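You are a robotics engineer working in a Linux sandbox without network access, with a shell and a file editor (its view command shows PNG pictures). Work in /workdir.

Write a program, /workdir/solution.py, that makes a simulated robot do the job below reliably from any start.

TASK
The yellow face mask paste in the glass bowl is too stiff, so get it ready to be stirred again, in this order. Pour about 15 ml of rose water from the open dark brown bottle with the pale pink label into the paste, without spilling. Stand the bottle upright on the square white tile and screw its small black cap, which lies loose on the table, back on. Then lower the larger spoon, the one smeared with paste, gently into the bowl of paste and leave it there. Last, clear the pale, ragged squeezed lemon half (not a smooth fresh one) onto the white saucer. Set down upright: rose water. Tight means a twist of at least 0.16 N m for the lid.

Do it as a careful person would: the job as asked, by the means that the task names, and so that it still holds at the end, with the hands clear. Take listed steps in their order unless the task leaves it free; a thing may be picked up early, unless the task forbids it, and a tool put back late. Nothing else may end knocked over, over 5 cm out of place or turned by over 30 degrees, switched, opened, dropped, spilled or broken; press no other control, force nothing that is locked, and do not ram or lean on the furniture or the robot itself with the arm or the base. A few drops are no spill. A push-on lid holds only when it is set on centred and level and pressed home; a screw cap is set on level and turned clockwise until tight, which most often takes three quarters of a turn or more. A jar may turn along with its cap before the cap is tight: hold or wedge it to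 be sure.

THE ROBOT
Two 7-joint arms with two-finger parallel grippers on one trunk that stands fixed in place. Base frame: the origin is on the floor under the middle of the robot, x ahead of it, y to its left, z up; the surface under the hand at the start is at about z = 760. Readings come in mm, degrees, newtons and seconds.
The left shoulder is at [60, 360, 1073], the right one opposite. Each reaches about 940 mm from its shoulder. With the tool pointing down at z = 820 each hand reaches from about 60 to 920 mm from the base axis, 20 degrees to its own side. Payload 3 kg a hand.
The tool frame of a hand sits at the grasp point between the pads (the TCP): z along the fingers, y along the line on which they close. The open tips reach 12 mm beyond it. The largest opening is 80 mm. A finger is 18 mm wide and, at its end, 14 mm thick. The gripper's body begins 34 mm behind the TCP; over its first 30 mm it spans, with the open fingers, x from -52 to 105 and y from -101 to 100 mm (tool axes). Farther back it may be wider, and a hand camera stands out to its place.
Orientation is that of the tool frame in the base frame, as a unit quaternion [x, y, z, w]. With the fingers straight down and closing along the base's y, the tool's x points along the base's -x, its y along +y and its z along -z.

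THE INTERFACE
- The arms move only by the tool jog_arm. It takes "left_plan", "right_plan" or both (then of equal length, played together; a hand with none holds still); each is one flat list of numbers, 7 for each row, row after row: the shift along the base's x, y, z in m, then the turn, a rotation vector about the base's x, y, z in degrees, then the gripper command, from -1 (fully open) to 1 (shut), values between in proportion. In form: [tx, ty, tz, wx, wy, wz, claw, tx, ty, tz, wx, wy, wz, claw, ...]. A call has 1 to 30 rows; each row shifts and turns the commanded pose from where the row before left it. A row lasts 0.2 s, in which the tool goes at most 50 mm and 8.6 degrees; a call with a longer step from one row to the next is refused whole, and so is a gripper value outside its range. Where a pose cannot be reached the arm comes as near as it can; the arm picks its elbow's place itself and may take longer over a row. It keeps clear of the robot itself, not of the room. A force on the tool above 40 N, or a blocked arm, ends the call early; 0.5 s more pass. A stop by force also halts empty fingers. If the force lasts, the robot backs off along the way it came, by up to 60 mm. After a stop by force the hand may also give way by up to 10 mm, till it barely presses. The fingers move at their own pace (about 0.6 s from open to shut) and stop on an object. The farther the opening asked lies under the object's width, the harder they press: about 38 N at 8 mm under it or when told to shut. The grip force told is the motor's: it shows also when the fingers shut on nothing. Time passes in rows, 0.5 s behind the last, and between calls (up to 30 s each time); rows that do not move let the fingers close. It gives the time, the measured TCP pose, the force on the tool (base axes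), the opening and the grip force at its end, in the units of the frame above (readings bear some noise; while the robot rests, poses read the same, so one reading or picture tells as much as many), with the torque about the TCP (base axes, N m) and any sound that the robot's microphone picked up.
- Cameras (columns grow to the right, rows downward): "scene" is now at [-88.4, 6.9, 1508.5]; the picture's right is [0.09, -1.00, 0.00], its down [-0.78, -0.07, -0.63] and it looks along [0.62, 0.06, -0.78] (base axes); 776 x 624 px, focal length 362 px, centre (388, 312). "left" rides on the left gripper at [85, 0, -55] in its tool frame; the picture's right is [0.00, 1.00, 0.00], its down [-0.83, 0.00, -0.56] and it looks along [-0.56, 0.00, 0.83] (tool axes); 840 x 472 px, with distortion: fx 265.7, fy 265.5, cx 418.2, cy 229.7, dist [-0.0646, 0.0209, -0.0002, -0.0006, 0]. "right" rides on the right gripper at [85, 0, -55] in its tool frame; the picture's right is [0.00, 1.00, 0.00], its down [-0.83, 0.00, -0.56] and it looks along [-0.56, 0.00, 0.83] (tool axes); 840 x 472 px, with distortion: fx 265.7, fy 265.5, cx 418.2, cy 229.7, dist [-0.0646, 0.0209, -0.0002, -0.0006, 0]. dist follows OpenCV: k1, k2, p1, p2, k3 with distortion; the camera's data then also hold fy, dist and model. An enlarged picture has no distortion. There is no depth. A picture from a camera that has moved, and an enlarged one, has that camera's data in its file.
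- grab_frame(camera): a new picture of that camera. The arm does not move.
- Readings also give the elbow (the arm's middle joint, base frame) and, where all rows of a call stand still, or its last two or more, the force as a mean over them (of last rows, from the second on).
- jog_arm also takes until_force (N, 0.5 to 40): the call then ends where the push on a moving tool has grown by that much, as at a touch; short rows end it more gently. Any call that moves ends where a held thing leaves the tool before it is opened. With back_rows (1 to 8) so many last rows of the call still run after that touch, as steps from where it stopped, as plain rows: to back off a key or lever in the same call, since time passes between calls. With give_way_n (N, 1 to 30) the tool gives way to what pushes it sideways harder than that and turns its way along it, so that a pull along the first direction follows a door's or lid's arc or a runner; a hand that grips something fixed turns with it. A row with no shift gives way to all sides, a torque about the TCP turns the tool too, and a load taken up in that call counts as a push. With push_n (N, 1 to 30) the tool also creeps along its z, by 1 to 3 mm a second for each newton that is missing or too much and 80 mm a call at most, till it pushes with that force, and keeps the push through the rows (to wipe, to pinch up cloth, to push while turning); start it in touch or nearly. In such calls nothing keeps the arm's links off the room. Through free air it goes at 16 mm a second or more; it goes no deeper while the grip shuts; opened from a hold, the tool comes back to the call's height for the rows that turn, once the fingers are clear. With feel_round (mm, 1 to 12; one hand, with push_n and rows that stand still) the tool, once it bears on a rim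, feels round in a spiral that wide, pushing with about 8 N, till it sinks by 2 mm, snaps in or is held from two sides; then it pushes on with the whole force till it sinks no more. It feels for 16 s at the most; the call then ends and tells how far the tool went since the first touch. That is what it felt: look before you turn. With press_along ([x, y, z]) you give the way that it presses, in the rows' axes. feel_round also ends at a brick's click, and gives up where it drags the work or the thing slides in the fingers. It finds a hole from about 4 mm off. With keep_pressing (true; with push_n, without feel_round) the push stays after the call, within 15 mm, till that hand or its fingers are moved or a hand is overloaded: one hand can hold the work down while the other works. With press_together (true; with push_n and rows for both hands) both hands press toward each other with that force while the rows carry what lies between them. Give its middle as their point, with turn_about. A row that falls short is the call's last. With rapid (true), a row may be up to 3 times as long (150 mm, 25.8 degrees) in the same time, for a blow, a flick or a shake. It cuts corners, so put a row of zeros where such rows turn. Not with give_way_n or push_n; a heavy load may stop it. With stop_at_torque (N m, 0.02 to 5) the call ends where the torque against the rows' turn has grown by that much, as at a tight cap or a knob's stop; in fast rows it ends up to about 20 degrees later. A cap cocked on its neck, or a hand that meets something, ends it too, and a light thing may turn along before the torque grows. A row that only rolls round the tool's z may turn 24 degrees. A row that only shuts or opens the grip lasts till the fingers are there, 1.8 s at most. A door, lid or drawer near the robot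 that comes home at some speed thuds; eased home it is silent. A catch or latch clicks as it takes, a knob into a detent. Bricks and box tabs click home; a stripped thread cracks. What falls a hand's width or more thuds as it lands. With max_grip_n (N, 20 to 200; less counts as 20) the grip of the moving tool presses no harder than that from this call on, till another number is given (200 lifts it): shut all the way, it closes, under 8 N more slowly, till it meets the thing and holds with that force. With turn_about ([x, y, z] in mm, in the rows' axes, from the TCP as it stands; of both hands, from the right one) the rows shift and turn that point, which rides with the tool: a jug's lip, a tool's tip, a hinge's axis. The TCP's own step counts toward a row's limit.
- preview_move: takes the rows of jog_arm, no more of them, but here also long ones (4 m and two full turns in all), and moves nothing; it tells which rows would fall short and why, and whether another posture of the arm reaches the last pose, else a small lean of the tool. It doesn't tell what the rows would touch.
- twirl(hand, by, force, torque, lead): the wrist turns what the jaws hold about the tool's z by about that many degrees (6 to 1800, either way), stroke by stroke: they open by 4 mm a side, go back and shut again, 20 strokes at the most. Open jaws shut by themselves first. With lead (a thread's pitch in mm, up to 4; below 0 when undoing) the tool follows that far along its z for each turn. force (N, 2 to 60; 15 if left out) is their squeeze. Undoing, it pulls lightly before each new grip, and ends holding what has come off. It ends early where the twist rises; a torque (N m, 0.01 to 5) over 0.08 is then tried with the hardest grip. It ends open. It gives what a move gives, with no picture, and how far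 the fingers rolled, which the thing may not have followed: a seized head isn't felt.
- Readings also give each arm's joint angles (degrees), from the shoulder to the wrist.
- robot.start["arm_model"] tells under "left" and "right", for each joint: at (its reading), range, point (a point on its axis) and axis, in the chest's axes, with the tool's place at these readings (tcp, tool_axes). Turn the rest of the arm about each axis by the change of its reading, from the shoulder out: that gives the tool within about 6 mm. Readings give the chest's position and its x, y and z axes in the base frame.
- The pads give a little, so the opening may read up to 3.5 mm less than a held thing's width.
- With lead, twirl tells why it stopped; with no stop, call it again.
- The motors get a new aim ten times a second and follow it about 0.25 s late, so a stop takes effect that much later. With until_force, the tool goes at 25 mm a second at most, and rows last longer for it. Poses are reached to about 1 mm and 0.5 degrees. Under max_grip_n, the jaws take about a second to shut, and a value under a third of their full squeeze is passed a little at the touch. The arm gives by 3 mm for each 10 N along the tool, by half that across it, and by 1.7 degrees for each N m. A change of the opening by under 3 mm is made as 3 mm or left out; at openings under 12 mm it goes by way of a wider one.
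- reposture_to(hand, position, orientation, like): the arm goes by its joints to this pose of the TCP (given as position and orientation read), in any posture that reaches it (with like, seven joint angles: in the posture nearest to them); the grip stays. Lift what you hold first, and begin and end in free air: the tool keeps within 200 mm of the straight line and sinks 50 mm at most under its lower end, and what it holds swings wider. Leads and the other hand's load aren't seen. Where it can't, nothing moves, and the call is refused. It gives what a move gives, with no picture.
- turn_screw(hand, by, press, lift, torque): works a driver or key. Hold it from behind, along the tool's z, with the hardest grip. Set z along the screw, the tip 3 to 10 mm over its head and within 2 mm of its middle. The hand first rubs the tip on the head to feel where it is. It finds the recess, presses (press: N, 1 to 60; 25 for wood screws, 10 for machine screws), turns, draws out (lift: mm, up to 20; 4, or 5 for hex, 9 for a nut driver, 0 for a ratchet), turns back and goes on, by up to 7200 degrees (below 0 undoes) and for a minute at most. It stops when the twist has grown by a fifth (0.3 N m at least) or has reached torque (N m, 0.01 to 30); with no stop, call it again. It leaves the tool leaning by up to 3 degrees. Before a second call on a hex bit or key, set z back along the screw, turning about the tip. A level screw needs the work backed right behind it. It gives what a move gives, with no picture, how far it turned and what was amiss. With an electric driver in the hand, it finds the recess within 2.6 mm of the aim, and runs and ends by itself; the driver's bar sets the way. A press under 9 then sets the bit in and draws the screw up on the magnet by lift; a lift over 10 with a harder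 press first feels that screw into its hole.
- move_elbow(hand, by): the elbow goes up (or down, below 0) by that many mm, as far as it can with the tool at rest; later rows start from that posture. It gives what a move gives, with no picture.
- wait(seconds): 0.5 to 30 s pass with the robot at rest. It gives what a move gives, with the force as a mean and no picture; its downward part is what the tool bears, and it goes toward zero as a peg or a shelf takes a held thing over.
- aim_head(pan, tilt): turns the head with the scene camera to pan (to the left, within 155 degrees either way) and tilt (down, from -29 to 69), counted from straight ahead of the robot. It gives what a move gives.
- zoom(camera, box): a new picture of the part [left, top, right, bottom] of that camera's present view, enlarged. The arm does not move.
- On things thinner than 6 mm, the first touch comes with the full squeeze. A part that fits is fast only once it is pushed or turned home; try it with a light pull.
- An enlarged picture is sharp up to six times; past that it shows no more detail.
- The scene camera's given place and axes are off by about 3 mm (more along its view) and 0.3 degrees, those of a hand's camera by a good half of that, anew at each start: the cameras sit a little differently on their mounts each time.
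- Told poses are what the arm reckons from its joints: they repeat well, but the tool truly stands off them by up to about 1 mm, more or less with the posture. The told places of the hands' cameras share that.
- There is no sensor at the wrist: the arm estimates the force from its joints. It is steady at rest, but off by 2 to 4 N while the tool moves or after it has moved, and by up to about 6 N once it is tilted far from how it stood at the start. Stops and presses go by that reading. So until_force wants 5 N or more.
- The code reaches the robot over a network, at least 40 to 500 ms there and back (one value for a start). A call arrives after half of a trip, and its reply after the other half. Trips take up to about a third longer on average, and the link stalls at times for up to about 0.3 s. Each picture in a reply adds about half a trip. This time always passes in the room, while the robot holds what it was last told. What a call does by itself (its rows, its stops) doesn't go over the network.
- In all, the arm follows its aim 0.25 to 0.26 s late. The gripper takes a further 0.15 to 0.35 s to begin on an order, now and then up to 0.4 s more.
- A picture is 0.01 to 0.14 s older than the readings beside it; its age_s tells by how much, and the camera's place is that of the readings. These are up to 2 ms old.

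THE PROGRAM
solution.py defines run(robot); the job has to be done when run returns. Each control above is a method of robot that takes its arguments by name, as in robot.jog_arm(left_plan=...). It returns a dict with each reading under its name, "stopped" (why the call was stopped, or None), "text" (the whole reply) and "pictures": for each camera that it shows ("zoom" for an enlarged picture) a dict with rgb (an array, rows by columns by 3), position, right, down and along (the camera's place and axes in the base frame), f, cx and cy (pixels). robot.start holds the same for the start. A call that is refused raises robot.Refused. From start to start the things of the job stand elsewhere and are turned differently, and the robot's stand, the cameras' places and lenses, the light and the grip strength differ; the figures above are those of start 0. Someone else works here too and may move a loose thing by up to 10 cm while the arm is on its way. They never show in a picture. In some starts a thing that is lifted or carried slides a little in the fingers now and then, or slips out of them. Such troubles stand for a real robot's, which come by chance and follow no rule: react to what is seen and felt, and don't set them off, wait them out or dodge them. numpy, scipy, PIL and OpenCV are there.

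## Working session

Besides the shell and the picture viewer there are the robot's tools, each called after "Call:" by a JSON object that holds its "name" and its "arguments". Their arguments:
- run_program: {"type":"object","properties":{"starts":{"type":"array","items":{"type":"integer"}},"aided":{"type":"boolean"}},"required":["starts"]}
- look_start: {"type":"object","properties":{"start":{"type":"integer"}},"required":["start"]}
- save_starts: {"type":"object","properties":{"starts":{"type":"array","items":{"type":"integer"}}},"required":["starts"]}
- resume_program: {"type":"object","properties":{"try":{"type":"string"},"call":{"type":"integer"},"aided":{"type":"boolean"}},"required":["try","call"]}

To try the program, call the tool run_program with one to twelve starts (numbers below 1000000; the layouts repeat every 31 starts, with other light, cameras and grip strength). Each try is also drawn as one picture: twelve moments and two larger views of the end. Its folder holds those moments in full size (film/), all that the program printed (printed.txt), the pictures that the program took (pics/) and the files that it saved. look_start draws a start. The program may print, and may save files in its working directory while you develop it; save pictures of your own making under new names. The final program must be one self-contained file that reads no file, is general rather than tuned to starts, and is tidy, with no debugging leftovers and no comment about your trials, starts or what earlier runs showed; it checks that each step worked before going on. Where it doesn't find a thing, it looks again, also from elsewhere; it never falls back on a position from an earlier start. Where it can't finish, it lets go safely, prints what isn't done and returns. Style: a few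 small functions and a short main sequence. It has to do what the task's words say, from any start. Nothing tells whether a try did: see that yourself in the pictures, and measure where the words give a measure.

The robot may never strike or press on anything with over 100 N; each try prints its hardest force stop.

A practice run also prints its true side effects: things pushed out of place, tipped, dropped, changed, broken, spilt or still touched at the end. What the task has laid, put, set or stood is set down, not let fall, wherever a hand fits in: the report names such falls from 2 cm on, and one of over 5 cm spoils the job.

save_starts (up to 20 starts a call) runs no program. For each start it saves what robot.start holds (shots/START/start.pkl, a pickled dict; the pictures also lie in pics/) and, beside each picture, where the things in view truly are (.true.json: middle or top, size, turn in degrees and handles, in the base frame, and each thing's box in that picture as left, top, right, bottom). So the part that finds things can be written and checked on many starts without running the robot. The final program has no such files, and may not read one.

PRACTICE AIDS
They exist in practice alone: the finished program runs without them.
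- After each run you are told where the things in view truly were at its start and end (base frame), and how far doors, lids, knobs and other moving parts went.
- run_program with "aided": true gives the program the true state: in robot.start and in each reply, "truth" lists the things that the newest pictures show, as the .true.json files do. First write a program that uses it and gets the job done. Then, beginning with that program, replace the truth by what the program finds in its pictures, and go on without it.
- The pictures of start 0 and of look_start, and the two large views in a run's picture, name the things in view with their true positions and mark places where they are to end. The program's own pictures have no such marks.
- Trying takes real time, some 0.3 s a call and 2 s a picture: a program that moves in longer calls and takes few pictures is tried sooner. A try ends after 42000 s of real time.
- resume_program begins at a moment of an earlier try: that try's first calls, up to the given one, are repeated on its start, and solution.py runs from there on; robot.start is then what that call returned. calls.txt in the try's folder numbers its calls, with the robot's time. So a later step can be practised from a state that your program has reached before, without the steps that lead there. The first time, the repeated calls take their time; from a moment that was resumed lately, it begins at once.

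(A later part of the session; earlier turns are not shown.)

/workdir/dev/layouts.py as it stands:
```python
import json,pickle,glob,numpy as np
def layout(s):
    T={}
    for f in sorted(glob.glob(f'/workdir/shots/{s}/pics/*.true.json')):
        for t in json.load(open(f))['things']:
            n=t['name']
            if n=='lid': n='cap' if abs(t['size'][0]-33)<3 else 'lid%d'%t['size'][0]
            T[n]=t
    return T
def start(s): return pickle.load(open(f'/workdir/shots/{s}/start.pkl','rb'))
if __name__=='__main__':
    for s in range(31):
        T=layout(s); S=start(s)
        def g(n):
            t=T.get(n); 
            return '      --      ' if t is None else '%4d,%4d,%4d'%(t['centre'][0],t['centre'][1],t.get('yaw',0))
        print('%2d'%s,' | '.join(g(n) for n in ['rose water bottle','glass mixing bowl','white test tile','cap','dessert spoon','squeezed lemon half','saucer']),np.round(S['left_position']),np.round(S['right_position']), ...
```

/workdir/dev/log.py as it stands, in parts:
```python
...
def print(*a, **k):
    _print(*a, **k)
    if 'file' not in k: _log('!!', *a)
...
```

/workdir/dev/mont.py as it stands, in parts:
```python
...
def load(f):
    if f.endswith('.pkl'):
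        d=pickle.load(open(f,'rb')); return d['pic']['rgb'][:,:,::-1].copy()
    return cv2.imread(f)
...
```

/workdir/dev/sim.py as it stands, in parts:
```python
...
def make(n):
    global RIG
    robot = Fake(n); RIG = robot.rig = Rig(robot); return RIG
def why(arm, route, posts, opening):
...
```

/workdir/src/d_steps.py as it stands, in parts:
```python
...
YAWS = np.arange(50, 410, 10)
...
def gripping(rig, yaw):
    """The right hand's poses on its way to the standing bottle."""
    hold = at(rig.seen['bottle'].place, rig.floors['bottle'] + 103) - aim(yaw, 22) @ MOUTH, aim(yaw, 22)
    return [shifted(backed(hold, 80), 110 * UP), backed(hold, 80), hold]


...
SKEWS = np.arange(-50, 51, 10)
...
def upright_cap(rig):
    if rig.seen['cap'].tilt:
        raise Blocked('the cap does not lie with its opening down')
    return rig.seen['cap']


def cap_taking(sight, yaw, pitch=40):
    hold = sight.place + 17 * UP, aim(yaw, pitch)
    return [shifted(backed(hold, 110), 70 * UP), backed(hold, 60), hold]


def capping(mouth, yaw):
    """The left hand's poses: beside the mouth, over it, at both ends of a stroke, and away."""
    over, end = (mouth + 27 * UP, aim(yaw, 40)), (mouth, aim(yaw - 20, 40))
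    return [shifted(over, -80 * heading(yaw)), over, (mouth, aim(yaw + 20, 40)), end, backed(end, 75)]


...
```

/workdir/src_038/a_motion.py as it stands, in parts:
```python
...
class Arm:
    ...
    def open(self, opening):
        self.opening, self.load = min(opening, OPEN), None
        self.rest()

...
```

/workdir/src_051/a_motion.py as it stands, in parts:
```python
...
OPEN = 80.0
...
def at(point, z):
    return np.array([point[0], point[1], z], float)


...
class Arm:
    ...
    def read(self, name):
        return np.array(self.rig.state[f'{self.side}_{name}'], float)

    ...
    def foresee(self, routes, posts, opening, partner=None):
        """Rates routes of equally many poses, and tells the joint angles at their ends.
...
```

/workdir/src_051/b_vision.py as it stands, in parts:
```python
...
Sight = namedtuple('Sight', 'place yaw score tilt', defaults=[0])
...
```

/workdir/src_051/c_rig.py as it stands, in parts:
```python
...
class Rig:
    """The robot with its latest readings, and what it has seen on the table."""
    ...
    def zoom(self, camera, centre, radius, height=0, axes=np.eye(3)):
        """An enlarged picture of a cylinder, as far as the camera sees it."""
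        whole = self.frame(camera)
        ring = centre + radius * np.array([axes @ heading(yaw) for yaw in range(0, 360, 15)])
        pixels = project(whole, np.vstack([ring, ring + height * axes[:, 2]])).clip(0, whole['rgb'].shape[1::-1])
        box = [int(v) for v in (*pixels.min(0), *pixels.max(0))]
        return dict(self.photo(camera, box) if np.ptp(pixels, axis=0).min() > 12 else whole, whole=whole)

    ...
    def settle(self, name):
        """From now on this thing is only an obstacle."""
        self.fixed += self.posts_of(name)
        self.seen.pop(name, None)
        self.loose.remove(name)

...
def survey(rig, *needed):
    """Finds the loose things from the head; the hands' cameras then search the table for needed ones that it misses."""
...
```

```bash
cd /workdir && cat src/b_vision.py
```

```text
# ---------------------------------------------------------------- seeing

def project(picture, points):
    """Pixel columns and rows of points; far outside the picture for what lies behind the camera."""
    ray = np.asarray(points) - picture['position']
    depth = np.maximum(ray @ picture['along'], 1e-3)
    x, y = np.clip(ray @ picture['right'] / depth, -3, 3), np.clip(ray @ picture['down'] / depth, -3, 3)
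    if picture.get('dist') is not None:
        k1, k2, p1, p2, k3 = picture['dist']
        r = x * x + y * y
        gain = 1 + k1 * r + k2 * r ** 2 + k3 * r ** 3
        x, y = x * gain + 2 * p1 * x * y + p2 * (r + 2 * x * x), y * gain + p1 * (r + 2 * y * y) + 2 * p2 * x * y
    return np.stack([picture['cx'] + picture['f'] * x, picture['cy'] + picture.get('fy', picture['f']) * y], -1)


def colours(picture, points, grain):
    """The colours seen at a table of points, smoothed to their spacing; zero outside the picture."""
    pixel = np.linalg.norm(points.mean((0, 1)) - picture['position']) / picture['f']
    image = cv2.GaussianBlur(picture['rgb'].astype(np.float32), (0, 0), max(0.5, 0.4 * grain / pixel))
    return cv2.remap(image, project(picture, points).astype(np.float32), None, cv2.INTER_LINEAR)


class Map:
    """A picture laid onto level planes round a spot, so that things show in their true shape."""

    def __init__(self, picture, centre, reach, grain):
        steps = np.arange(-int(reach / grain), int(reach / grain) + 1) * grain
        self.picture, self.grain, self.floor = picture, grain, centre[2]
        self.spots = centre[0] + 1j * centre[1] + steps[:, None] + 1j * steps

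    def layer(self, height, picture=None):
        level = np.full(self.spots.shape, self.floor + height)
        return colours(picture or self.picture, np.dstack([self.spots.real, self.spots.imag, level]), self.grain)

    def share(self, mask, outer, inner=0):
        """How much of a disc or ring round each spot the mask covers."""
        steps = np.arange(-int(outer / self.grain), int(outer / self.grain) + 1) * self.grain
        radius = np.hypot(steps[:, None], steps)
        ring = ((radius >= inner) & (radius <= outer)).astype(np.float32)
        return cv2.filter2D(mask.astype(np.float32), -1, ring / ring.sum()).clip(0, 1)

    def slopes(self, height):
        """How steeply the shade changes, as a multiple of the picture's grain, and which way."""
        shade = self.layer(height).mean(2)
        inside = ndimage.binary_erosion(shade > 0, iterations=4)
        along_x, along_y = np.gradient(ndimage.gaussian_filter(np.log(shade + 8), 0.8))
        steepness = np.hypot(along_x, along_y) * inside
        return steepness / (2 * np.median(steepness[inside]) + 1e-4 if inside.any() else 1), np.arctan2(along_y, along_x)

    def edges(self, height):
        """Edge directions as doubled angles, near length 1 where an edge stands out of the grain."""
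        steepness, angle = self.slopes(height)
        return ndimage.gaussian_filter(np.exp(2j * angle) * steepness ** 2 / (steepness ** 2 + 1), 0.7)

    def match(self, edges, outline):
        """For each spot, how well closed outlines laid there run along the edges."""
        normals = (np.roll(outline, 1, -1) - np.roll(outline, -1, -1)) * 1j
        cells, half = outline / self.grain, int(np.abs(outline).max() / self.grain) + 1
        kernel = np.zeros((2 * half + 1,) * 2, complex)
        np.add.at(kernel, tuple(np.rint([cells.real, cells.imag]).astype(int) + half), normals * np.exp(1j * np.angle(normals)))
        kernel /= np.abs(normals).sum() + 1e-9
        return sum(cv2.filter2D(part(edges).astype(np.float32), -1, part(kernel), borderType=cv2.BORDER_CONSTANT)
                   for part in (np.real, np.imag))


def yellow(view, height, least_blue=0.32, most_blue=1.0):
    """Where a layer is yellow. Pale things often burn out in an enlarged picture, so the whole one counts too."""
    red, green, blue = np.moveaxis([view.layer(height), view.layer(height, view.picture['whole'])], -1, 0)
    hue = (red > 90) & (green > 0.78 * red) & (green < 1.12 * red) & (blue < np.maximum(0.77 * green, 2 * green - 275))
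    return np.any(hue & (blue >= least_blue * red) & (blue < most_blue * red), 0)


def white(rgb):
    return (rgb.min(-1) > 115) & (rgb.min(-1) > 0.8 * rgb.max(-1))


def stone(rgb):
    """The usual colour of the dark table top."""
    shade = rgb.mean(-1)
    dark = (shade > 0) & (shade < 110)
    return np.median(rgb[dark], 0) + 1 if dark.any() else np.full(3, 50.0)


def darker(rgb, ratio):
    return (rgb.mean(-1) > 0) & (rgb.mean(-1) < ratio * stone(rgb).mean())


def reddish(rgb):
    red, green, _ = np.moveaxis(ndimage.gaussian_filter(rgb, (0.7, 0.7, 0)) / stone(rgb), -1, 0)
    return ramp((red - green) / np.maximum(green, 0.7), 0.03, 0.085)


def ramp(value, low, high):
    return np.clip((value - low) / (high - low), 0, 1)


def no_cue(*_):
    return 1.0


def bottle_cue(view, discs=((66, 20), (80, 14), (103, 13))):
    """Brown glass in discs (height, radius) over a labelled body, with the near halves of foot, shoulder and collar in their places."""
    def glass(z, radius):
        layer = view.layer(z)
        return view.share(np.maximum(reddish(layer) * darker(layer, 1.5), darker(layer, 0.5)), radius)

    body = [view.share(np.maximum(reddish(layer), ~darker(layer, 1.8)), 21) for layer in map(view.layer, (2, 35))]
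    near = np.exp(1j * (np.angle(complex(*view.picture['position'][:2]) - view.spots.mean()) + 1.6 * CIRCLE.real))
    arcs = [view.match(view.edges(z), radius * near) for z, radius in ((0, 21.5), (64, 21.5), (82, 13.55))]
    return ramp(np.prod(body + [glass(*disc) ** 0.5 for disc in discs], 0), 0, 0.4) * ramp(np.mean(arcs, 0), 0.25, 0.62)


def capped_cue(view):
    return bottle_cue(view, discs=())


def rim_cue(view, scale):
    """Brown glass on the ring of the bottle's mouth and less of it just outside, with a slight preference for the expected size."""
    red, green, _ = np.moveaxis(cv2.GaussianBlur(view.layer(0), (0, 0), 2), -1, 0)
    glass = ramp((red - green) / (red + green + 10), 0.02, 0.08)
    contrast = view.share(glass, 13.3 * scale, 11.7 * scale) - view.share(glass, 17 * scale, 14.5 * scale)
    return (1 + contrast) / 1.5 * max(1 - abs(scale - 1), 0.92)


def dim_cue(view):
    return ramp(view.share(darker(view.layer(13), 2), 14), 0.4, 0.7)


def cap_cue(view):
    """A small dark patch full of edges, in calm surroundings."""
    dark, busy = darker(view.layer(13), 1.5), view.slopes(13)[0] > 2
    return ramp(view.share(dark, 24), 0.68, 1) * ramp(view.share(busy, 22) - view.share(busy, 48, 34), 0, 0.7)


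def bowl_cue(view):
    return ramp(view.share(yellow(view, 15), 30), 0.05, 0.25)


def glass_cue(view):
    return (1 - bowl_cue(view)) * (1 - tile_cue(view))


def tile_cue(view):
    return ramp(view.share(white(view.layer(7)), 46), 0.2, 0.6)


def saucer_cue(view):
    return ramp(view.share(white(view.layer(15)), 68), 0.2, 0.6)


def spoon_cue(view):
    paste = yellow(view, 7)
    return ramp(view.share(paste, 16), 0.1, 0.3) * ramp(view.share(paste, 40, 30), 0.3, 0.1)


def lemon_cue(view):
    """A pale lump of the right size, without the deep yellow of fresh peel."""
    pale, fresh = yellow(view, 16), yellow(view, 16, 0, 0.3)
    lump = view.share(pale, 27) * ramp(view.share(pale, 20), 0.6, 0.9) * ramp(view.share(pale, 44, 36), 0.4, 0.1)
    return lump * ramp(view.share(fresh, 36), 0.12, 0.05)


def polygon(*corners):
    return np.concatenate([np.linspace(a, b, int(2 * abs(b - a)) + 1, endpoint=False) for a, b in zip(corners, corners[1:] + corners[:1])])


CIRCLE = np.exp(2j * np.pi * np.arange(360) / 360)
SPOON_HEAD = 27 * CIRCLE.real + 17j * CIRCLE.imag * (1 - 0.12 * CIRCLE.real)
SPOON = polygon(*SPOON_HEAD[190::10], *SPOON_HEAD[:171:10], -60 + 3j, -148 + 6.5j, -148 - 6.5j, -60 - 3j)


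class Kind(namedtuple('Kind', 'radius height level outline symmetry cue grain least')):
    """A thing's size; its outline at some level and the turn that repeats it; its colour cue; search grain and least score."""

    @property
    def extent(self):
        return self.radius + 15 if self.outline is None else max(self.radius, np.abs(self.outline).max())

    def outlines(self, yaw):
        return [] if self.outline is None else [self.outline * np.exp(1j * np.radians(yaw))]


THINGS = {
    'bottle': Kind(22, 103, 103, 12.5 * CIRCLE, 0, bottle_cue, 1, 0.28),
    'cap': Kind(19, 33, 13, None, 0, cap_cue, 1.5, 0.4),
    'bowl': Kind(57, 48, 47, 55.5 * CIRCLE, 0, bowl_cue, 2, 0.42),
    'empty bowl': Kind(57, 48, 47, 55.5 * CIRCLE, 0, glass_cue, 2, 0.4),
    'tile': Kind(62, 7, 6, polygon(50 + 50j, -50 + 50j, -50 - 50j, 50 - 50j), 90, tile_cue, 3, 0.6),
    'saucer': Kind(75, 20, 18, 74 * CIRCLE, 0, saucer_cue, 3, 0.6),
    'spoon': Kind(18, 14, 9, SPOON, 360, spoon_cue, 3, 0.45),
    'lemon': Kind(30, 32, 16, None, 0, lemon_cue, 2, 0.68),
}
CAPPED_BOTTLE = Kind(22, 109, 108, 16.2 * CIRCLE, 0, capped_cue, 1, 0.28)
HANDLE = Kind(7, 4, 2, polygon(3j, -87 + 6.5j, -87 - 6.5j, -3j), 360, no_cue, 1, 0.35)
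Sight = namedtuple('Sight', 'place yaw score tilt', defaults=[0])


def search(picture, kind, centre, reach, grain, yaws, taken=(), outlines=None):
    """The best place and turn for a kind of thing within reach of centre, outside the taken posts.

    If given, outlines tells the thing's outlines for each yaw.
    """
    view = Map(picture, centre, reach + kind.extent + 25, grain)
    cue = kind.cue(view) * (np.abs(view.spots - complex(*centre[:2])) <= reach)
    for x, y, radius, _ in taken:
        cue *= np.abs(view.spots - complex(x, y)) > radius
    edges, best = view.edges(kind.level), Sight(centre, 0, -1)
    for yaw in yaws:
        score = cue * np.min([view.match(edges, outline) for outline in (outlines or kind.outlines)(yaw)], 0, initial=1)
        if score.max() > best.score:
            peak = view.spots.flat[score.argmax()]
            weight = np.maximum(score - 0.85 * score.max() + 1e-9, 0) * (np.abs(view.spots - peak) < 4 * grain)
            spot = (view.spots * weight).sum() / weight.sum()
            best = Sight(np.array([spot.real, spot.imag, centre[2]]), yaw, float(score.max()))
    return best


def detect(picture, kind, centre, reach, taken=()):
    """Searches coarsely, then finely round the best find."""
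    rough = search(picture, kind, centre, reach, kind.grain, np.arange(0, kind.symmetry + 1, 4), taken)
    yaws = rough.yaw + np.arange(-3, 4) if kind.symmetry else [0]
    return search(picture, kind, rough.place, 4 * kind.grain, kind.grain / 2, yaws, taken)


def cap_face(picture, place, yaw):
    """The rim of the cap's end that faces the camera, and that end's normal. The cap lies along yaw, or stands if that is None."""
    middle, axis = (place + 10 * UP, UP) if yaw is None else (place + 16.5 * UP, heading(yaw))
    eye = picture['position'] - middle
    axis = np.copysign(1, axis @ eye) * axis
    across = unit(np.cross(eye, axis))
    return middle + 10 * axis + 16.2 * (np.outer(CIRCLE.real, across) + np.outer(CIRCLE.imag, np.cross(axis, across)))[::10], axis


def detect_cap(picture, place):
    """Tells also whether the cap stands as it should (tilt 0), lies with its black hollow toward yaw (90) or is upside down (180)."""
    def outlines(yaw):
        rim, axis = cap_face(picture, place, yaw)
        rays, eye = np.array([rim, rim - 20 * axis]) - picture['position'], picture['position'] - place - kind.level * UP
        near, far = np.float32(eye - rays * eye[2] / rays[..., 2:])[..., :2].clip(-80, 80)
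        return [polygon(*points @ (1, 1j)) for points in (near, cv2.convexHull(np.vstack([near, far]))[:, 0])]

    kind = THINGS['cap']._replace(cue=dim_cue)
    for reach, grain in ((25, 0.7), (4, 0.4)):
        place, yaw, score, _ = search(picture, kind, place, reach, grain, [None, *range(0, 180, 5)], outlines=outlines)
    rim, axis = cap_face(picture, place, yaw)
    shade = np.percentile(colours(picture, np.linspace(rim.mean(0), rim, 17)[10:14], 1).mean(2), 20)
    hollow = axis if shade < 0.25 * stone(Map(picture, place, 50, 2).layer(0)).mean() else -axis
    return Sight(place, bearing(hollow), score, round(90 + 90 * hollow[2]))


def fit(picture, centre, outlines, reach, grain, span, cue=no_cue):
    """The place in space of level outlines near centre, and their score; their apparent size tells their height."""
    view = Map(picture, centre, reach + span * np.abs(outlines).max() + 10 * grain, grain)
    edges, near, finds = view.edges(0), np.abs(view.spots - complex(*centre[:2])) < reach, []
    for scale in np.geomspace(1 / span, span, 41):
        score = near * cue(view, scale) * view.match(edges, scale * np.array(outlines))
        weight = np.maximum(score - 0.9 * score.max(), 0) + 1e-12
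        finds.append((score.max(), scale, (view.spots * weight).sum() / weight.sum()))
    score, scale, spot = np.array(finds).T
    weight = np.maximum(score.real - 0.85 * score.real.max(), 1e-12) * (np.abs(np.arange(41) - score.real.argmax()) <= 3)
    spot, scale = np.average(spot, weights=weight), np.average(scale.real, weights=weight)
    seen = np.array([spot.real, spot.imag, centre[2]])
    return picture['position'] + (seen - picture['position']) / scale, score.real.max()


def reframed(picture, origin, axes):
    """The picture with its camera's data told in another frame."""
    return dict(picture, position=(picture['position'] - origin) @ axes, **{key: picture[key] @ axes for key in ('right', 'down', 'along')})


def mounting_error(picture):
    """How far a hand's camera sits from its told place, in the tool's frame, as the open fingers in its picture show."""
    side = polygon(38.6 - 14.8j, 47.6 - 5.8j, 48.3 - 5.8j, 48.3 + 9.4j, 53.2 + 9.4j, 53.2 - 5.8j, 54.8 - 5.8j, 65.5 - 21.5j)
    true = np.array([0, -1.1, 10.9])
    seen, score = fit(reframed(picture, 0, np.eye(3)[:, [1, 2, 0]]), true, [side, -side.conj()], 8, 0.4, 1.1)
    return np.roll(true - seen, 1) * (score > 0.3)


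def liquid_depth(picture):
    """How far under the mouth the grey water meets the dark far wall (NaN if unseen), in a picture told in the mouth's frame."""
    depths = np.arange(30, 100, 0.1)
    rays = np.array([heading(bearing(-picture['position']) + a) for a in range(-40, 41)])
    wall = ndimage.gaussian_filter(colours(picture, 19.25 * rays[:, None] - depths[:, None] * UP, 0.1).mean(2), 2)
    water = np.median(wall[:, -40:])
    edges = [depths[dry][-1] for dry in wall < 0.65 * water if dry.any()]
    return np.median(edges) if len(edges) > 30 and water > 30 else np.nan


def obstacles(pictures, known):
    """Posts for the other things on the table: columns that look unlike stone in every picture."""
    views = [Map(picture, MIDDLE, 900, 10) for picture in pictures]
    spots = views[0].spots
    inner = np.abs(spots - complex(*MIDDLE[:2])) < 250

    def plain(view, z):
        tint = view.layer(z) / stone(view.layer(0)[inner])
        return (tint.min(2) > 0) & (tint.max(2) < 1.5)

    labels, _ = ndimage.label(ndimage.binary_opening(plain(views[0], 0), np.ones((7, 7))))
    top = np.uint8(labels == np.bincount(labels[inner & (labels > 0)], minlength=1).argmax())
    corners = cv2.boxPoints(cv2.minAreaRect(cv2.findNonZero(top))).astype(np.int32)
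    solid = ndimage.binary_erosion(cv2.fillConvexPoly(top, corners, 1), iterations=3)
    for x, y, radius, _ in known:
        solid &= np.abs(spots - complex(x, y)) > radius + 25
    heights = np.zeros(spots.shape)
    for z in range(30, 110, 10):
        solid &= ~ndimage.binary_erosion(np.any([plain(view, z) for view in views], 0))
        heights[solid] = z + 5
    heights = ndimage.maximum_filter(ndimage.grey_opening(heights, 3), 2)[::2, ::2]
    return [(spot.real, spot.imag, 10, TABLE + z) for spot, z in zip(spots[::2, ::2].flat, heights.flat) if z]
```

```bash
cd /workdir && ls runs | tail -14; cat runs/051_start1073/printed.txt; ls runs/051_start1073; wc -l runs/051_start1073/calls.txt; cat runs/051_start1076/printed.txt; cat runs/051_start1074/printed.txt
```

```text
050_start1063
050_start1067
051_start1073
051_start1074
051_start1075
051_start1076
051_start1077
051_start1078
051_start1079
051_start1080
051_start1081
051_start1082
051_start1094
051_start1098
Trying to pour the rose water: the bottle does not sit right in the fingers
Trying to screw the cap on: there is no free way for the hand
Trying to screw the cap on: there is no free way for the hand
Trying to screw the cap on: there is no free way for the hand
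Trying to screw the cap on: there is no free way for the hand
Trying to screw the cap on: there is no free way for the hand
Trying to screw the cap on: there is no free way for the hand
Trying to screw the cap on: there is no free way for the hand
Trying to screw the cap on: there is no free way for the hand
Not done: screw the cap on; lay the spoon in the bowl; clear the lemon onto the saucer
calls.txt
film
film.png
pics
printed.txt
solution.py
541 runs/051_start1073/calls.txt
Trying to pour the rose water: the bottle does not sit right in the fingers
Trying to screw the cap on: the left arm has stopped in row 3 (left hand): the held thing left the tool; the commanded pose is now the measured one
Trying to screw the cap on: the cap does not lie with its opening down
Trying to screw the cap on: the cap does not lie with its opening down
Trying to screw the cap on: the cap is no longer to be seen where it was
While clearing the hands: the left hand fell short of its aim
While clearing the hands: the left hand fell short of its aim
Trying to screw the cap on: the cap does not lie with its opening down
Trying to screw the cap on: the cap is no longer to be seen where it was
While clearing the hands: the left hand fell short of its aim
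While clearing the hands: the left hand fell short of its aim
Trying to screw the cap on: the cap does not lie with its opening down
Trying to screw the cap on: the cap is no longer to be seen where it was
While clearing the hands: the left hand fell short of its aim
While clearing the hands: the left hand fell short of its aim
Not done: screw the cap on; lay the spoon in the bowl; clear the lemon onto the saucer
Trying to pour the rose water: the bowl seems to have been moved
Trying to pour the rose water: the bottle does not sit right in the fingers
Trying to pour the rose water: the bottle does not sit right in the fingers
Done.
```

```bash
cd /workdir && cut -c1-130 runs/051_start1073/calls.txt | awk '{print}' | sed -n 150,330p | grep -v "zoom\|grab_frame" | cut -c1-110 | head -70; cat dev/sim.py; cat dev/x7.py
```

```text
150 242.1 s wait
156 247.2 s preview_move
157 251.1 s jog_arm
160 254.1 s jog_arm
161 259.1 s jog_arm
162 260.5 s jog_arm
165 263.0 s jog_arm
166 264.8 s jog_arm
167 266.1 s jog_arm
170 267.6 s jog_arm
171 273.6 s jog_arm
172 274.7 s aim_head
183 291.8 s jog_arm
184 292.6 s jog_arm
185 293.5 s jog_arm
186 294.3 s jog_arm
187 295.2 s jog_arm
188 296.0 s jog_arm
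189 296.8 s jog_arm
190 297.7 s jog_arm
191 298.8 s aim_head
202 310.7 s preview_move
203 317.7 s jog_arm
206 320.9 s jog_arm
209 324.2 s jog_arm
210 326.3 s jog_arm
211 328.3 s jog_arm
212 330.1 s preview_move
213 336.8 s jog_arm
214 338.1 s jog_arm
215 341.7 s jog_arm
216 343.0 s jog_arm
217 344.8 s jog_arm
218 346.2 s jog_arm
219 352.9 s jog_arm
220 354.2 s jog_arm
221 355.3 s aim_head
232 372.5 s jog_arm
233 373.3 s jog_arm
234 374.1 s jog_arm
235 375.4 s jog_arm
236 376.2 s jog_arm
237 377.0 s jog_arm
238 377.9 s jog_arm
239 378.7 s jog_arm
240 379.8 s aim_head
251 392.4 s preview_move
252 399.7 s jog_arm
255 402.9 s jog_arm
258 406.2 s jog_arm
259 408.4 s jog_arm
260 410.5 s jog_arm
261 412.3 s preview_move
262 418.9 s jog_arm
263 420.1 s jog_arm
264 423.6 s jog_arm
265 424.6 s jog_arm
266 426.4 s jog_arm
267 427.9 s jog_arm
268 434.6 s jog_arm
269 435.8 s jog_arm
270 437.0 s aim_head
281 454.1 s jog_arm
282 455.4 s jog_arm
283 456.2 s jog_arm
284 457.1 s jog_arm
285 457.9 s jog_arm
286 458.7 s jog_arm
287 459.6 s jog_arm
288 460.4 s jog_arm
"""Offline kinematic stand-in: runs the steps with true places, to check the planning on all layouts."""
import sys, time; sys.path.insert(0, '/workdir/dev')
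from layouts import layout, start
for f in ('a_motion', 'b_vision', 'c_rig', 'd_steps'):
    exec(compile(open(f'/workdir/src/{f}.py').read(), f'/workdir/src/{f}.py', 'exec'))
np.set_printoptions(precision=1, suppress=True, linewidth=200)
mounting_error = lambda p: np.zeros(3)
def world(n, rng=None):
    T = layout(n); c = np.array(T['squeezed lemon half']['centre'][:2]) - (178, 115)
    W = {k: [at(T[v]['centre'], TABLE), T[v].get('yaw', 0)] for k, v in dict(bottle='rose water bottle', bowl='glass mixing bowl', tile='white test tile', spoon='dessert spoon', lemon='squeezed lemon half', saucer='saucer').items()}
    W['cap'] = [at(c, TABLE), 0]; W['spoon'][0] += 61 * heading(W['spoon'][1]); W['empty bowl'] = [at(c + (185, 465), TABLE), 0]
    clutter = [(c[0] + x, c[1] + y, r, 760 + h) for x, y, r, h in [(45, -445, 15, 14), (-85, -465, 56, 96), (35, -595, 32, 86), (-80, -585, 45, 105), (170, -560, 74, 85), (345, -365, 40, 45), (210, -570, 42, 57), (25, 475, 41, 55), (175, 590, 44, 95)]]
    return W, clutter
class Refused(Exception): pass
class Fake:
    Refused = Refused
    def __init__(s, n):
        s.start = start(n); s.rig = None; s.t = 0; s.W, s.clutter = world(n); s.held = {}; s.depth = 50; s.log = []
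    def jog_arm(s, **kw):
        out = {'stopped': None, 'text': ''}
        for side in ('left', 'right'):
            if side + '_plan' not in kw: continue
            a = getattr(s.rig, side); rows = np.reshape(kw[side + '_plan'], (-1, 7)); assert len(rows) <= 30
            p, R = a.pose; q = a.joints[None]; p0, R0 = a.forward(q)[:2]; dp = p - p0[0]; dR = R0[0].T @ R
            for r in rows:
                assert np.linalg.norm(r[:3]) <= 0.05 and np.linalg.norm(r[3:6]) <= 8.6
                p = p + 1000 * r[:3]; R = spin(r[3:6], 1) @ R
                q, miss = a.solve(q, (p - dp)[None], (R @ dR.T)[None]); s.t += 0.2
            if miss[0] > 1:
                p1, R1 = a.forward(q)[:2]; p, R = p1[0] + dp, R1[0] @ dR
            w = (1 - rows[-1, 6]) * 40
            if w < 1:
                if side not in s.held:
                    d = {k: apart(v[0] - (96 * heading(v[1]) if k == 'spoon' else 0), p) for k, v in s.W.items() if k in ('bottle', 'cap', 'spoon', 'lemon') and not (k == 'bottle' and side == 'left' and p[2] > 850) and not (k == 'cap' and side == 'right' and 0)}
                    k = min(d, key=d.get); s.held[side] = k, (s.W[k][0] - p) @ R, heading(s.W[k][1]) @ R
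                k, rel, h = s.held[side]; s.W[k] = [p + R @ rel, bearing(R @ h)]; w = dict(bottle=42, cap=32, spoon=9, lemon=41)[k]
            else: s.held.pop(side, None)
            out.update({side + '_position': p, side + '_orientation': Rotation.from_matrix(R).as_quat(), side + '_joint angles': np.degrees(q[0]), side + '_width': w})
        s.t += 0.8; out['t'] = s.t
        return out
    def preview_move(s, **kw): return {'text': ''}
    def wait(s, **kw): return {}
    def aim_head(s, **kw): return {}
    def reposture_to(s, hand, position, orientation, like):
        a = getattr(s.rig, hand); q = np.radians(like)[None]; R = Rotation.from_quat(orientation).as_matrix()
        for _ in range(10): q, miss = a.solve(q, np.array(position)[None], R[None])
        s.log.append('REPOSTURE ' + hand)
        return {hand + '_joint angles': np.degrees(q[0]), hand + '_position': position, hand + '_orientation': orientation, 'stopped': None, 'text': ''}
def _inspect(self, name, camera, place):
    p, yaw = self.robot.W[name]; p = p + (camera == 'scene') * np.array(eval(__import__('os').environ.get('ERR', '0,0,0')))
    return Sight(at(p, self.floors[name]), yaw, 0.9) if apart(p, place) < 25 else Sight(place, 0, 0)
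Rig.inspect = _inspect
Rig.scan = lambda self, name, camera, centre, reach, picture=None: _inspect(self, name, camera, self.robot.W[name][0])
Rig.zoom = Rig.frame = Rig.photo = lambda self, *a, **k: {'rgb': 0}
search = lambda *a: Sight(0, 0, 1)
reframed = lambda *a: None
obstacles = lambda pictures, known: list(RIG.robot.clutter)
_choose = Rig.choose
def _ch(self, options, posts, opening, *a, **k):
    t = time.process_time(); who = sys._getframe(1).f_code.co_qualname.replace('.<locals>', '')
    try: o = _choose(self, options, posts, opening, *a, **k)
    except Trouble:
        self.robot.log.append(f'{who}:NONE'); raise
    r = o.arm.foresee([o.route], posts, opening)[0][0]
    self.robot.log.append('%s:%s%.2f' % (who, o.arm.side[0], r)); self.robot.cpu = max(getattr(self.robot, 'cpu', 0), time.process_time() - t); self.robot.last = o
    return o
Rig.choose = _ch
def make(n):
    global RIG
    robot = Fake(n); RIG = robot.rig = Rig(robot); return RIG
def why(arm, route, posts, opening):
    q = arm.joints[None]; p, r = arm.forward(q)[:2]
    others, their = arm.other.body(arm.other.joints[None], arm.other.width); worst = (9,)
    for i, pose in enumerate(arm.way(route[0]) + route[1:]):
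        shift = pose[0] - p; turn = Rotation.from_matrix(pose[1] @ r.mT).as_rotvec()
        count = int(max(np.linalg.norm(shift) / 50, np.linalg.norm(turn) / 0.25)) + 1
        for _ in range(count):
            p, r = p + shift / count, Rotation.from_rotvec(turn / count).as_matrix() @ r
            q, miss = arm.solve(q, p, r); c, rad = arm.body(q, opening)
            free = np.minimum(q - arm.limits[:, 0], arm.limits[:, 1] - q)[0]
            pad = rad + 20 * (rad > 40); gaps = np.linalg.norm(c[:, :, None] - others, axis=3) - pad - pad[:, None]
            terms = {'j%d' % (free.argmin() + 1): np.degrees(free.min()) / 20, 'stretch': np.degrees(q[0, 3] - 0.7) / 20, 'miss': 1.5 - miss[0] / 2, 'room': room(c, rad, posts)[0] / 20, 'other': gaps.min() / 10}
            k = min(terms, key=terms.get)
            if terms[k] < worst[0]: worst = (round(float(terms[k]), 2), k, i - 4, np.degrees(q[0]).round(), p[0].round())
        if worst[0] < -0.3: break
    return worst
def find_ring(rig, guess, radii, cue=0):
    return at(rig.robot.W['bottle'][0], guess[2]) if len(radii) == 2 else np.array(guess, float)
def press_cap(rig, mouth, top):
    rig.left.move(shifted(rig.left.pose, -12 * UP)); return True
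def liquid_depth(picture): return RIG.robot.depth
_tb = tilt_bottle
def tilt_bottle(rig, mouth, angle, lee):
    _tb(rig, mouth, angle, 999); o = rig.robot.last; rig.robot.log.append('yaw%.0f/c%.1f' % (bearing(o.route[0][1][:, 2]), o.cost)); rig.robot.depth = (angle - 56.9) * 2.6
def stroke_(rig, start, angle, f=stroke):
    f(rig, start, angle); rig.robot.W['cap'][0] = rig.robot.W['bottle'][0] + 90 * UP; return 0.3
stroke = stroke_
Rig.confirm = lambda *a: None


def run(robot):
    global mounting_error
    real, mounting_error = mounting_error, lambda picture: np.zeros(3)
    for side in ('left', 'right'):
        robot.start['pictures'].update(robot.grab_frame(camera=side)['pictures'])
    rig = Rig(robot)
    rig.right.opening = 40
    clear_hands(rig)
    for arm in rig.arms:
        arm.camera_error = real(reframed(rig.frame(arm.side), *arm.pose))
    rig.kinds['bottle'] = CAPPED_BOTTLE
    rig.seen['bottle'] = Sight(np.array([518.0, -189, 767]), 0, 1)
    for name in ('cap', 'tile'):
        rig.loose.remove(name)
    survey(rig)
    rig.settle('bottle')
    print([attempt(rig, step) for step in STEPS[3:]])
    clear_hands(rig)
```

```bash
cd /workdir && cat build.sh dev/edit.py dev/u1.py dev/u2.py | head -90; cat > dev/x9.py <<'E'


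def run(robot):
    import pickle
    rig = Rig(robot)
    survey(rig, 'bottle', 'bowl', 'tile')
    start = {k: v for k, v in robot.start.items()}
    pickle.dump(dict(start=start, state={k: v for k, v in rig.state.items() if k != 'pictures'}, fixed=rig.fixed, seen={k: tuple(v) for k, v in rig.seen.items()}, posture=[a.posture for a in rig.arms]), open('dump.pkl', 'wb'))
    print(rig.seen)
    r = robot.grab_frame(camera='right'); print(sorted(r), r['text'][:600]); print(sorted(r['pictures']['right']))
    r = robot.zoom(camera='right', box=[300, 100, 500, 300]); print(sorted(r), r['text'][:600])
E
./build.sh dev/x9.py
```

```text
#!/bin/bash
cd /workdir; cat src/a_motion.py src/b_vision.py src/c_rig.py src/d_steps.py "$@" > solution.py; python -m py_compile solution.py && wc -l solution.py
A, B, C, D = ('/workdir/src/%s.py' % n for n in ('a_motion', 'b_vision', 'c_rig', 'd_steps'))
def sub(path, old, new):
    s = open(path).read(); assert s.count(old) == 1, (path, old, s.count(old)); open(path, 'w').write(s.replace(old, new))
def swap(path, a, b, new):
    s = open(path).read(); i = s.index(a); j = s.index(b, i) if b else len(s); open(path, 'w').write(s[:i] + new + s[j:])
import json,glob,sys
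from PIL import Image
for f in ('a_motion','b_vision'): exec(open(f'/workdir/src/{f}.py').read())
def pic(f):
    d=json.load(open(f+'.json')); d={k:(np.array(v) if isinstance(v,list) else v) for k,v in d.items()}; d['rgb']=np.array(Image.open(f+'.png').convert('RGB')); return d
if __name__=='__main__':
  R='runs/038_start1003/pics/'
  ims=[]
  for n in ('110','137','140','144','148','183','186','189','193'):
    p=pic(R+n+'_zoom'); g=np.array([346,-119,870.])
    c,s=fit(p,g,np.outer((11.5,13.55),CIRCLE),10,0.15,1.25,rim_cue)
    print(n,p['position'],np.round(c,1),round(s,2),p['rgb'].shape)
    im=p['rgb'].copy()
    for r in (11.5,13.55):
        for q in project(p,c+np.c_[r*CIRCLE.real,r*CIRCLE.imag,0*CIRCLE.real][::10]): cv2.circle(im,tuple(int(v) for v in q),2,(0,255,0),-1)
    ims.append(cv2.resize(im,(400,400)))
  Image.fromarray(np.vstack([np.hstack(ims[i:i+3]) for i in (0,3,6)])).save('m1.png')
# builds a set of close mouth pictures
import pickle,glob,sys
exec(open('dev/u1.py').read().split("if __name__")[0])
MOUTH = np.array([-2.5, 0, 53]) @ aim(0, 22)
def toolpose(p):
    a=np.arctan2(0.56,0.83); a=np.radians(34)
    C=np.array([[0,1,0],[-np.cos(a),0,-np.sin(a)],[-np.sin(a),0,np.cos(a)]])
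    R=np.array([p['right'],p['down'],p['along']]).T@C
    return p['position']-R@(85,0,-55),R
def rings(run):
    s=pic(run+'/pics/000_right'); e=mounting_error(reframed(s,*toolpose(s))); last=None
    for f in sorted(glob.glob(run+'/pics/*.png')):
        f=f[:-4]; cam=f.split('_')[-1]
        if cam!='zoom': last=cam; continue
        if last!='right': continue
        p=pic(f); pos,R=toolpose(p); g=pos+R@MOUTH; p['position']=p['position']+R@e
        u=project(p,g); h,w=p['rgb'].shape[:2]
        if abs(R[2,2]+0.375)<0.03 and abs(u[0]-w/2)<110 and abs(u[1]-h/2)<110: yield f,p,g,pos,R
if __name__=='__main__':
  D=[]
  for f in sorted(glob.glob('runs/*/*_ring.pkl')):
    d=pickle.load(open(f,'rb'))
    if len(d.get('outlines',d.get('radii',())))!=2: continue
    t=d['truth'].get('rose water bottle')
    D.append(dict(f=f[5:],pic={k:v for k,v in d['pic'].items() if k!='whole'},guess=d['centre'],z=t and t.get('foot_top_z')[1],w=d['state']['right_width']))
  print(len(D))
  for run in sorted(glob.glob('runs/038*')):
    o=[]
    for f,p,g,pos,R in rings(run):
        o.append((f[-8:-5],int(p['f'])))
    print(run,o)
  pickle.dump(D,open('/tmp/rings.pkl','wb'))
  from collections import Counter; print(Counter(d['f'][:3] for d in D), sum(d['z'] is None for d in D))
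1364 solution.py
```

Call:
{"name": "run_program", "arguments": {"starts": [1073]}}

```text
start 1073: the program ran to its end; ended at 25 s after 21 calls; force stops 0; side effects: none; picture: runs/052_start1073/film.png
truly, at the start (base frame, mm): rose water bottle middle [494.0, 107.0, 811.0], turned 125.0 degrees; glass mixing bowl middle [719.0, -156.0, 784.0], turned -104.0 degrees; white test tile middle [392.0, -237.0, 763.0], turned 79.0 degrees; dessert spoon middle [383.0, 166.0, 767.0], turned 103.0 degrees; squeezed lemon half middle [618.0, 125.0, 775.0]; saucer middle [879.0, 320.0, 770.0], turned 69.0 degrees; lid middle [440.0, 10.0, 770.0], turned 90.0 degrees; dial middle [465.0, 485.0, 808.0], turned to 0.0 degrees (shut 0.0, open 355.0); empty glass bowl middle [625.0, 475.0, 784.0], turned 90.0 degrees; kitchen timer middle [465.0, 485.0, 777.0], turned 70.0 degrees; teaspoon middle [485.0, -435.0, 767.0], turned 98.0 degrees; lid middle [355.0, -455.0, 841.0], turned 110.0 degrees; lid middle [615.0, 600.0, 842.0], turned 90.0 degrees; cornflour tub middle [355.0, -455.0, 801.0], turned 110.0 degrees; small glass jar middle [615.0, 600.0, 803.0], turned 90.0 degrees; fresh lemon half middle [785.0, -355.0, 774.0]
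truly, at the end (base frame, mm): rose water bottle middle [494.0, 107.0, 811.0], turned 125.0 degrees; glass mixing bowl middle [719.0, -156.0, 784.0], turned -104.0 degrees; white test tile middle [392.0, -237.0, 763.0], turned 79.0 degrees; dessert spoon middle [383.0, 166.0, 767.0], turned 103.0 degrees; squeezed lemon half middle [618.0, 125.0, 775.0]; saucer middle [879.0, 320.0, 770.0], turned 69.0 degrees; lid middle [355.0, -455.0, 841.0], turned 110.0 degrees; lid middle [360.0, -575.0, 852.0], turned 125.0 degrees; dial middle [465.0, 485.0, 808.0], turned to 0.0 degrees (shut 0.0, open 355.0); cornflour tub middle [355.0, -455.0, 801.0], turned 110.0 degrees; lid middle [475.0, -585.0, 829.0], turned 130.0 degrees; honey jar middle [360.0, -575.0, 808.0], turned 125.0 degrees; kitchen timer middle [465.0, 485.0, 777.0], turned 70.0 degrees; teaspoon middle [485.0, -435.0, 767.0], turned 98.0 degrees; turmeric jar middle [475.0, -585.0, 796.0], turned 130.0 degrees; lid middle [615.0, 600.0, 842.0], turned 90.0 degrees
truly, parts that move: dial turns from 0 (shut) to 355 (open) degrees: 0 at the start, 0 to 0 on the way, 0 at the end
{'bottle': Sight(place=array([495.5845827 , 104.99260966, 760.        ]), yaw=0, score=0.807272732257843, tilt=0), 'cap': Sight(place=array([440.12453341,   7.93494626, 760.        ]), yaw=np.float64(-180.0), score=0.7927851676940918, tilt=0), 'bowl': Sight(place=array([ 722.07542897, -160.15173432,  760.        ]), yaw=0, score=0.8794823884963989, tilt=0), 'empty bowl': Sight(place=array([629.41627627, 475.22315865, 760.        ]), yaw=0, score=0.634530782699585, tilt=0), 'tile': Sight(place=array([ 392.03340782, -240.0026983 ,  760.        ]), yaw=np.int64(79), score=0.9630388617515564, tilt=0), 'saucer': Sight(place=array([882.39179197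, 318.26446945, 760.        ]), yaw=0, score=0.9698296785354614, tilt=0), 'spoon': Sight(place=array([372.21947223, 225.33512289, 760.        ]), yaw=np.int64(101), score=0.7557755708694458, tilt=0), 'lemon': Sight(place=array([622.98803349, 125.68215704, 760.        ]), yaw=0, score=1.0, tilt=0)}
['pictures', 'stopped', 'taken', 'text'] taken
['age_s', 'along', 'cx', 'cy', 'dist', 'down', 'f', 'fy', 'model', 'position', 'rgb', 'right']
['2.32 times; it has an f, cx and cy of its own', 'pictures', 'stopped', 'text'] 2.32 times; it has an f, cx and cy of its own
```

```bash
cd /workdir && ./build.sh; cat > dev/s15.py <<'E'
import pickle
exec(open('dev/sim.py').read())
d=pickle.load(open('runs/052_start1073/dump.pkl','rb'))
rig=make(19); rig.robot.start=d['start']; rig=RIG=rig.robot.rig=Rig(rig.robot)
rig.state.update(d['state']); rig.fixed=d['fixed']; rig.seen={k:Sight(*v) for k,v in d['seen'].items()}
print(d['start']['chest position'], d['start']['chest axes'], rig.right.points[0], np.degrees(rig.right.joints), np.degrees(rig.left.joints))
print(np.array(rig.fixed))
rig.floors['bottle']=767; rig.seen['bottle']=Sight(np.array([392,-237,767.]),0,1); rig.settle('tile')
arm, mouth, posts = rig.left, at(rig.seen['bottle'].place, rig.floors['bottle'] + 103), rig.posts('bottle')
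to_bottle, postures = rig.right.foresee([gripping(rig, yaw) for yaw in YAWS], posts, OPEN)
to_neck = np.array([arm.foresee([capping(mouth, yaw + 180 + skew) for yaw in YAWS], posts, 44, postures)[0] - abs(skew) / 200 for skew in SKEWS])
to_cap = np.array([arm.foresee([cap_taking(upright_cap(rig), yaw)] * len(YAWS), rig.posts('cap'), 60, postures)[0] for yaw in YAWS[::2]])
for i,y in enumerate(YAWS):
    print(y, '%.2f %.2f(%d) %.2f'%(to_bottle[i], to_neck[:,i].max(), SKEWS[to_neck[:,i].argmax()], to_cap[:,i].max()), why(rig.right, gripping(rig,y), posts, OPEN))
E
python dev/s15.py
```

```text
1353 solution.py
[0.0, 0.0, 1073.0] [[1.0, 0.0, 0.0], [0.0, 1.0, 0.0], [0.0, 0.0, 1.0]] [  60. -360. 1073.] [  7.4 -39.6 -17.2 146.2 -11.5  72.6 -27.4] [  0.  -38.6 -11.2 146.7  -7.2  71.5 -31.7]
[[ 300.  560.   10.  865.]
 [ 300.  580.   10.  865.]
 [ 300.  600.   10.  865.]
 ...
 [1120. -340.   10.  865.]
 [1120. -320.   10.  865.]
 [1120. -300.   10.  865.]]
50 -193.46 -1.35(-20) 0.86 (-18.34, 'miss', -1, array([-17., -26.,  23., 154.,  13.,  50., 119.]), array([ 438., -321., 1000.]))
60 -41.61 0.95(-10) 0.86 (-41.61, 'miss', 0, array([ 17., -42., -40., 174.,  73.,  42.,  41.]), array([ 356., -299.,  960.]))
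70 -1.38 0.90(-20) 0.86 (-0.63, 'room', 2, array([ 26.,  11., -45., 165.,  90.,  76.,   8.]), array([ 367., -304.,  847.]))
80 -1.38 0.77(-30) 0.86 (-0.63, 'room', 2, array([ 15.,  14., -34., 158.,  79.,  77.,  10.]), array([ 380., -308.,  847.]))
90 -1.37 0.47(-30) 0.86 (-0.63, 'room', 2, array([  8.,  17., -27., 151.,  70.,  79.,  11.]), array([ 392., -309.,  847.]))
100 -0.99 0.41(-40) 0.86 (-0.65, 'room', 2, array([  5.,  20., -21., 144.,  62.,  82.,  12.]), array([ 404., -308.,  847.]))
110 -0.65 0.41(40) 0.86 (-0.65, 'room', 2, array([  3.,  23., -18., 138.,  55.,  85.,  13.]), array([ 417., -304.,  847.]))
120 -0.58 0.77(30) 0.86 (-0.58, 'room', 2, array([  2.,  26., -14., 131.,  48.,  88.,  14.]), array([ 428., -299.,  847.]))
130 0.06 0.90(20) 0.86 (0.06, 'room', 2, array([  3.,  29., -12., 125.,  41.,  92.,  14.]), array([ 438., -292.,  847.]))
140 0.95 0.95(10) 0.86 (0.95, 'room', 3, array([  8.,  30.,  -7., 129.,  40.,  86.,  11.]), array([ 390., -235.,  817.]))
150 0.96 1.00(0) 0.86 (0.96, 'room', 3, array([  9.,  32.,  -6., 125.,  33.,  89.,  10.]), array([ 390., -236.,  817.]))
160 0.96 0.71(30) 0.86 (0.96, 'room', 3, array([ 14.,  34.,  -8., 122.,  27.,  92.,   8.]), array([ 390., -236.,  817.]))
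170 0.97 -0.14(20) 0.86 (0.97, 'room', 3, array([ 16.,  35.,  -6., 119.,  21.,  94.,   6.]), array([ 390., -237.,  817.]))
180 0.97 -0.80(0) 0.86 (0.97, 'room', 3, array([ 17.,  36.,  -4., 117.,  14.,  95.,   4.]), array([ 390., -237.,  817.]))
190 0.98 -1.21(0) 0.86 (0.98, 'room', 3, array([ 19.,  37.,  -2., 115.,   7.,  96.,   2.]), array([ 390., -237.,  817.]))
200 0.98 -1.40(-40) 0.86 (0.98, 'room', 3, array([ 20.,  37.,   0., 115.,   0.,  96.,   0.]), array([ 390., -238.,  817.]))
210 0.99 -2.66(-40) 0.86 (0.99, 'room', 3, array([ 21.,  37.,   3., 115.,  -7.,  96.,  -2.]), array([ 390., -238.,  817.]))
220 0.99 -4.55(-50) 0.86 (0.99, 'room', 3, array([ 22.,  36.,   5., 116., -14.,  95.,  -4.]), array([ 390., -239.,  817.]))
230 1.00 -6.64(-40) 0.86 (1.0, 'room', 3, array([ 24.,  35.,   7., 119., -21.,  94.,  -5.]), array([ 390., -239.,  817.]))
240 1.00 -8.45(-50) -0.41 (1.0, 'room', 3, array([ 25.,  34.,   9., 121., -28.,  92.,  -7.]), array([ 391., -239.,  817.]))
250 0.97 -10.77(-50) -3.46 (0.97, 'j4', -1, array([ 29., -24., -10., 155.,  -5.,  49., -47.]), array([ 419., -235., 1000.]))
260 0.97 -12.90(-40) -4.80 (0.97, 'j4', -1, array([ 31., -24., -12., 155.,  -6.,  49., -55.]), array([ 417., -230., 1000.]))
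270 0.97 -14.20(-50) -3.18 (0.97, 'j4', -1, array([ 33., -25., -13., 155.,  -7.,  50., -64.]), array([ 416., -226., 1000.]))
280 0.97 -74.16(-20) 0.11 (0.97, 'j4', -1, array([ 36., -25., -15., 155.,  -8.,  50., -73.]), array([ 415., -223., 1000.]))
290 0.97 -74.21(-30) 0.86 (0.97, 'j4', -1, array([ 38., -25., -17., 155.,  -9.,  50., -82.]), array([ 414., -222., 1000.]))
300 0.86 -74.26(-40) 0.86 (0.86, 'j4', 0, array([ 34., -22.,   2., 157., -34.,  53., -62.]), array([ 391., -204.,  984.]))
310 0.66 -74.31(-50) 0.86 (0.66, 'j4', 0, array([ 32., -23.,  11., 161., -47.,  55., -55.]), array([ 374., -199.,  976.]))
320 0.38 -87.15(50) 0.86 (0.38, 'j4', 0, array([ 31., -29.,  11., 166., -51.,  47., -62.]), array([ 369., -206.,  976.]))
330 0.05 -22.42(50) 0.86 (0.05, 'j4', 0, array([ 26., -33.,  24., 173., -65.,  45., -52.]), array([ 348., -208.,  968.]))
340 -38.78 0.05(50) 0.86 (-38.79, 'miss', 0, array([ 23., -41.,  40., 174., -73.,  43., -40.]), array([ 325., -212.,  960.]))
350 -231.18 0.75(50) 0.86 (-107.15, 'miss', 0, array([ 29., -66.,  40., 174., -65.,  28., -57.]), array([ 321., -225.,  960.]))
360 -191.32 0.80(40) 0.86 (-149.93, 'miss', 0, array([ 17., -91.,  10., 174., -91.,  11., -70.]), array([ 320., -237.,  960.]))
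370 -269.68 0.85(30) 0.86 (-183.18, 'miss', 0, array([ 17., -88.,  63., 174., -31., -20., -91.]), array([ 321., -249.,  960.]))
380 -396.68 0.90(20) 0.86 (-227.86, 'miss', 0, array([  10.,  -98.,   -5.,  174.,  -55.,  -15., -141.]), array([ 325., -262.,  960.]))
390 -165.84 0.95(10) 0.86 (-165.84, 'miss', 0, array([  -9.,  -42.,  -63.,  174.,  -94.,  -33., -180.]), array([ 330., -273.,  960.]))
400 -443.19 -3.72(-10) 0.86 (-241.87, 'miss', 0, array([ -49.,  -58., -164.,  174.,  -84.,   69., -209.]), array([ 337., -283.,  960.]))
```

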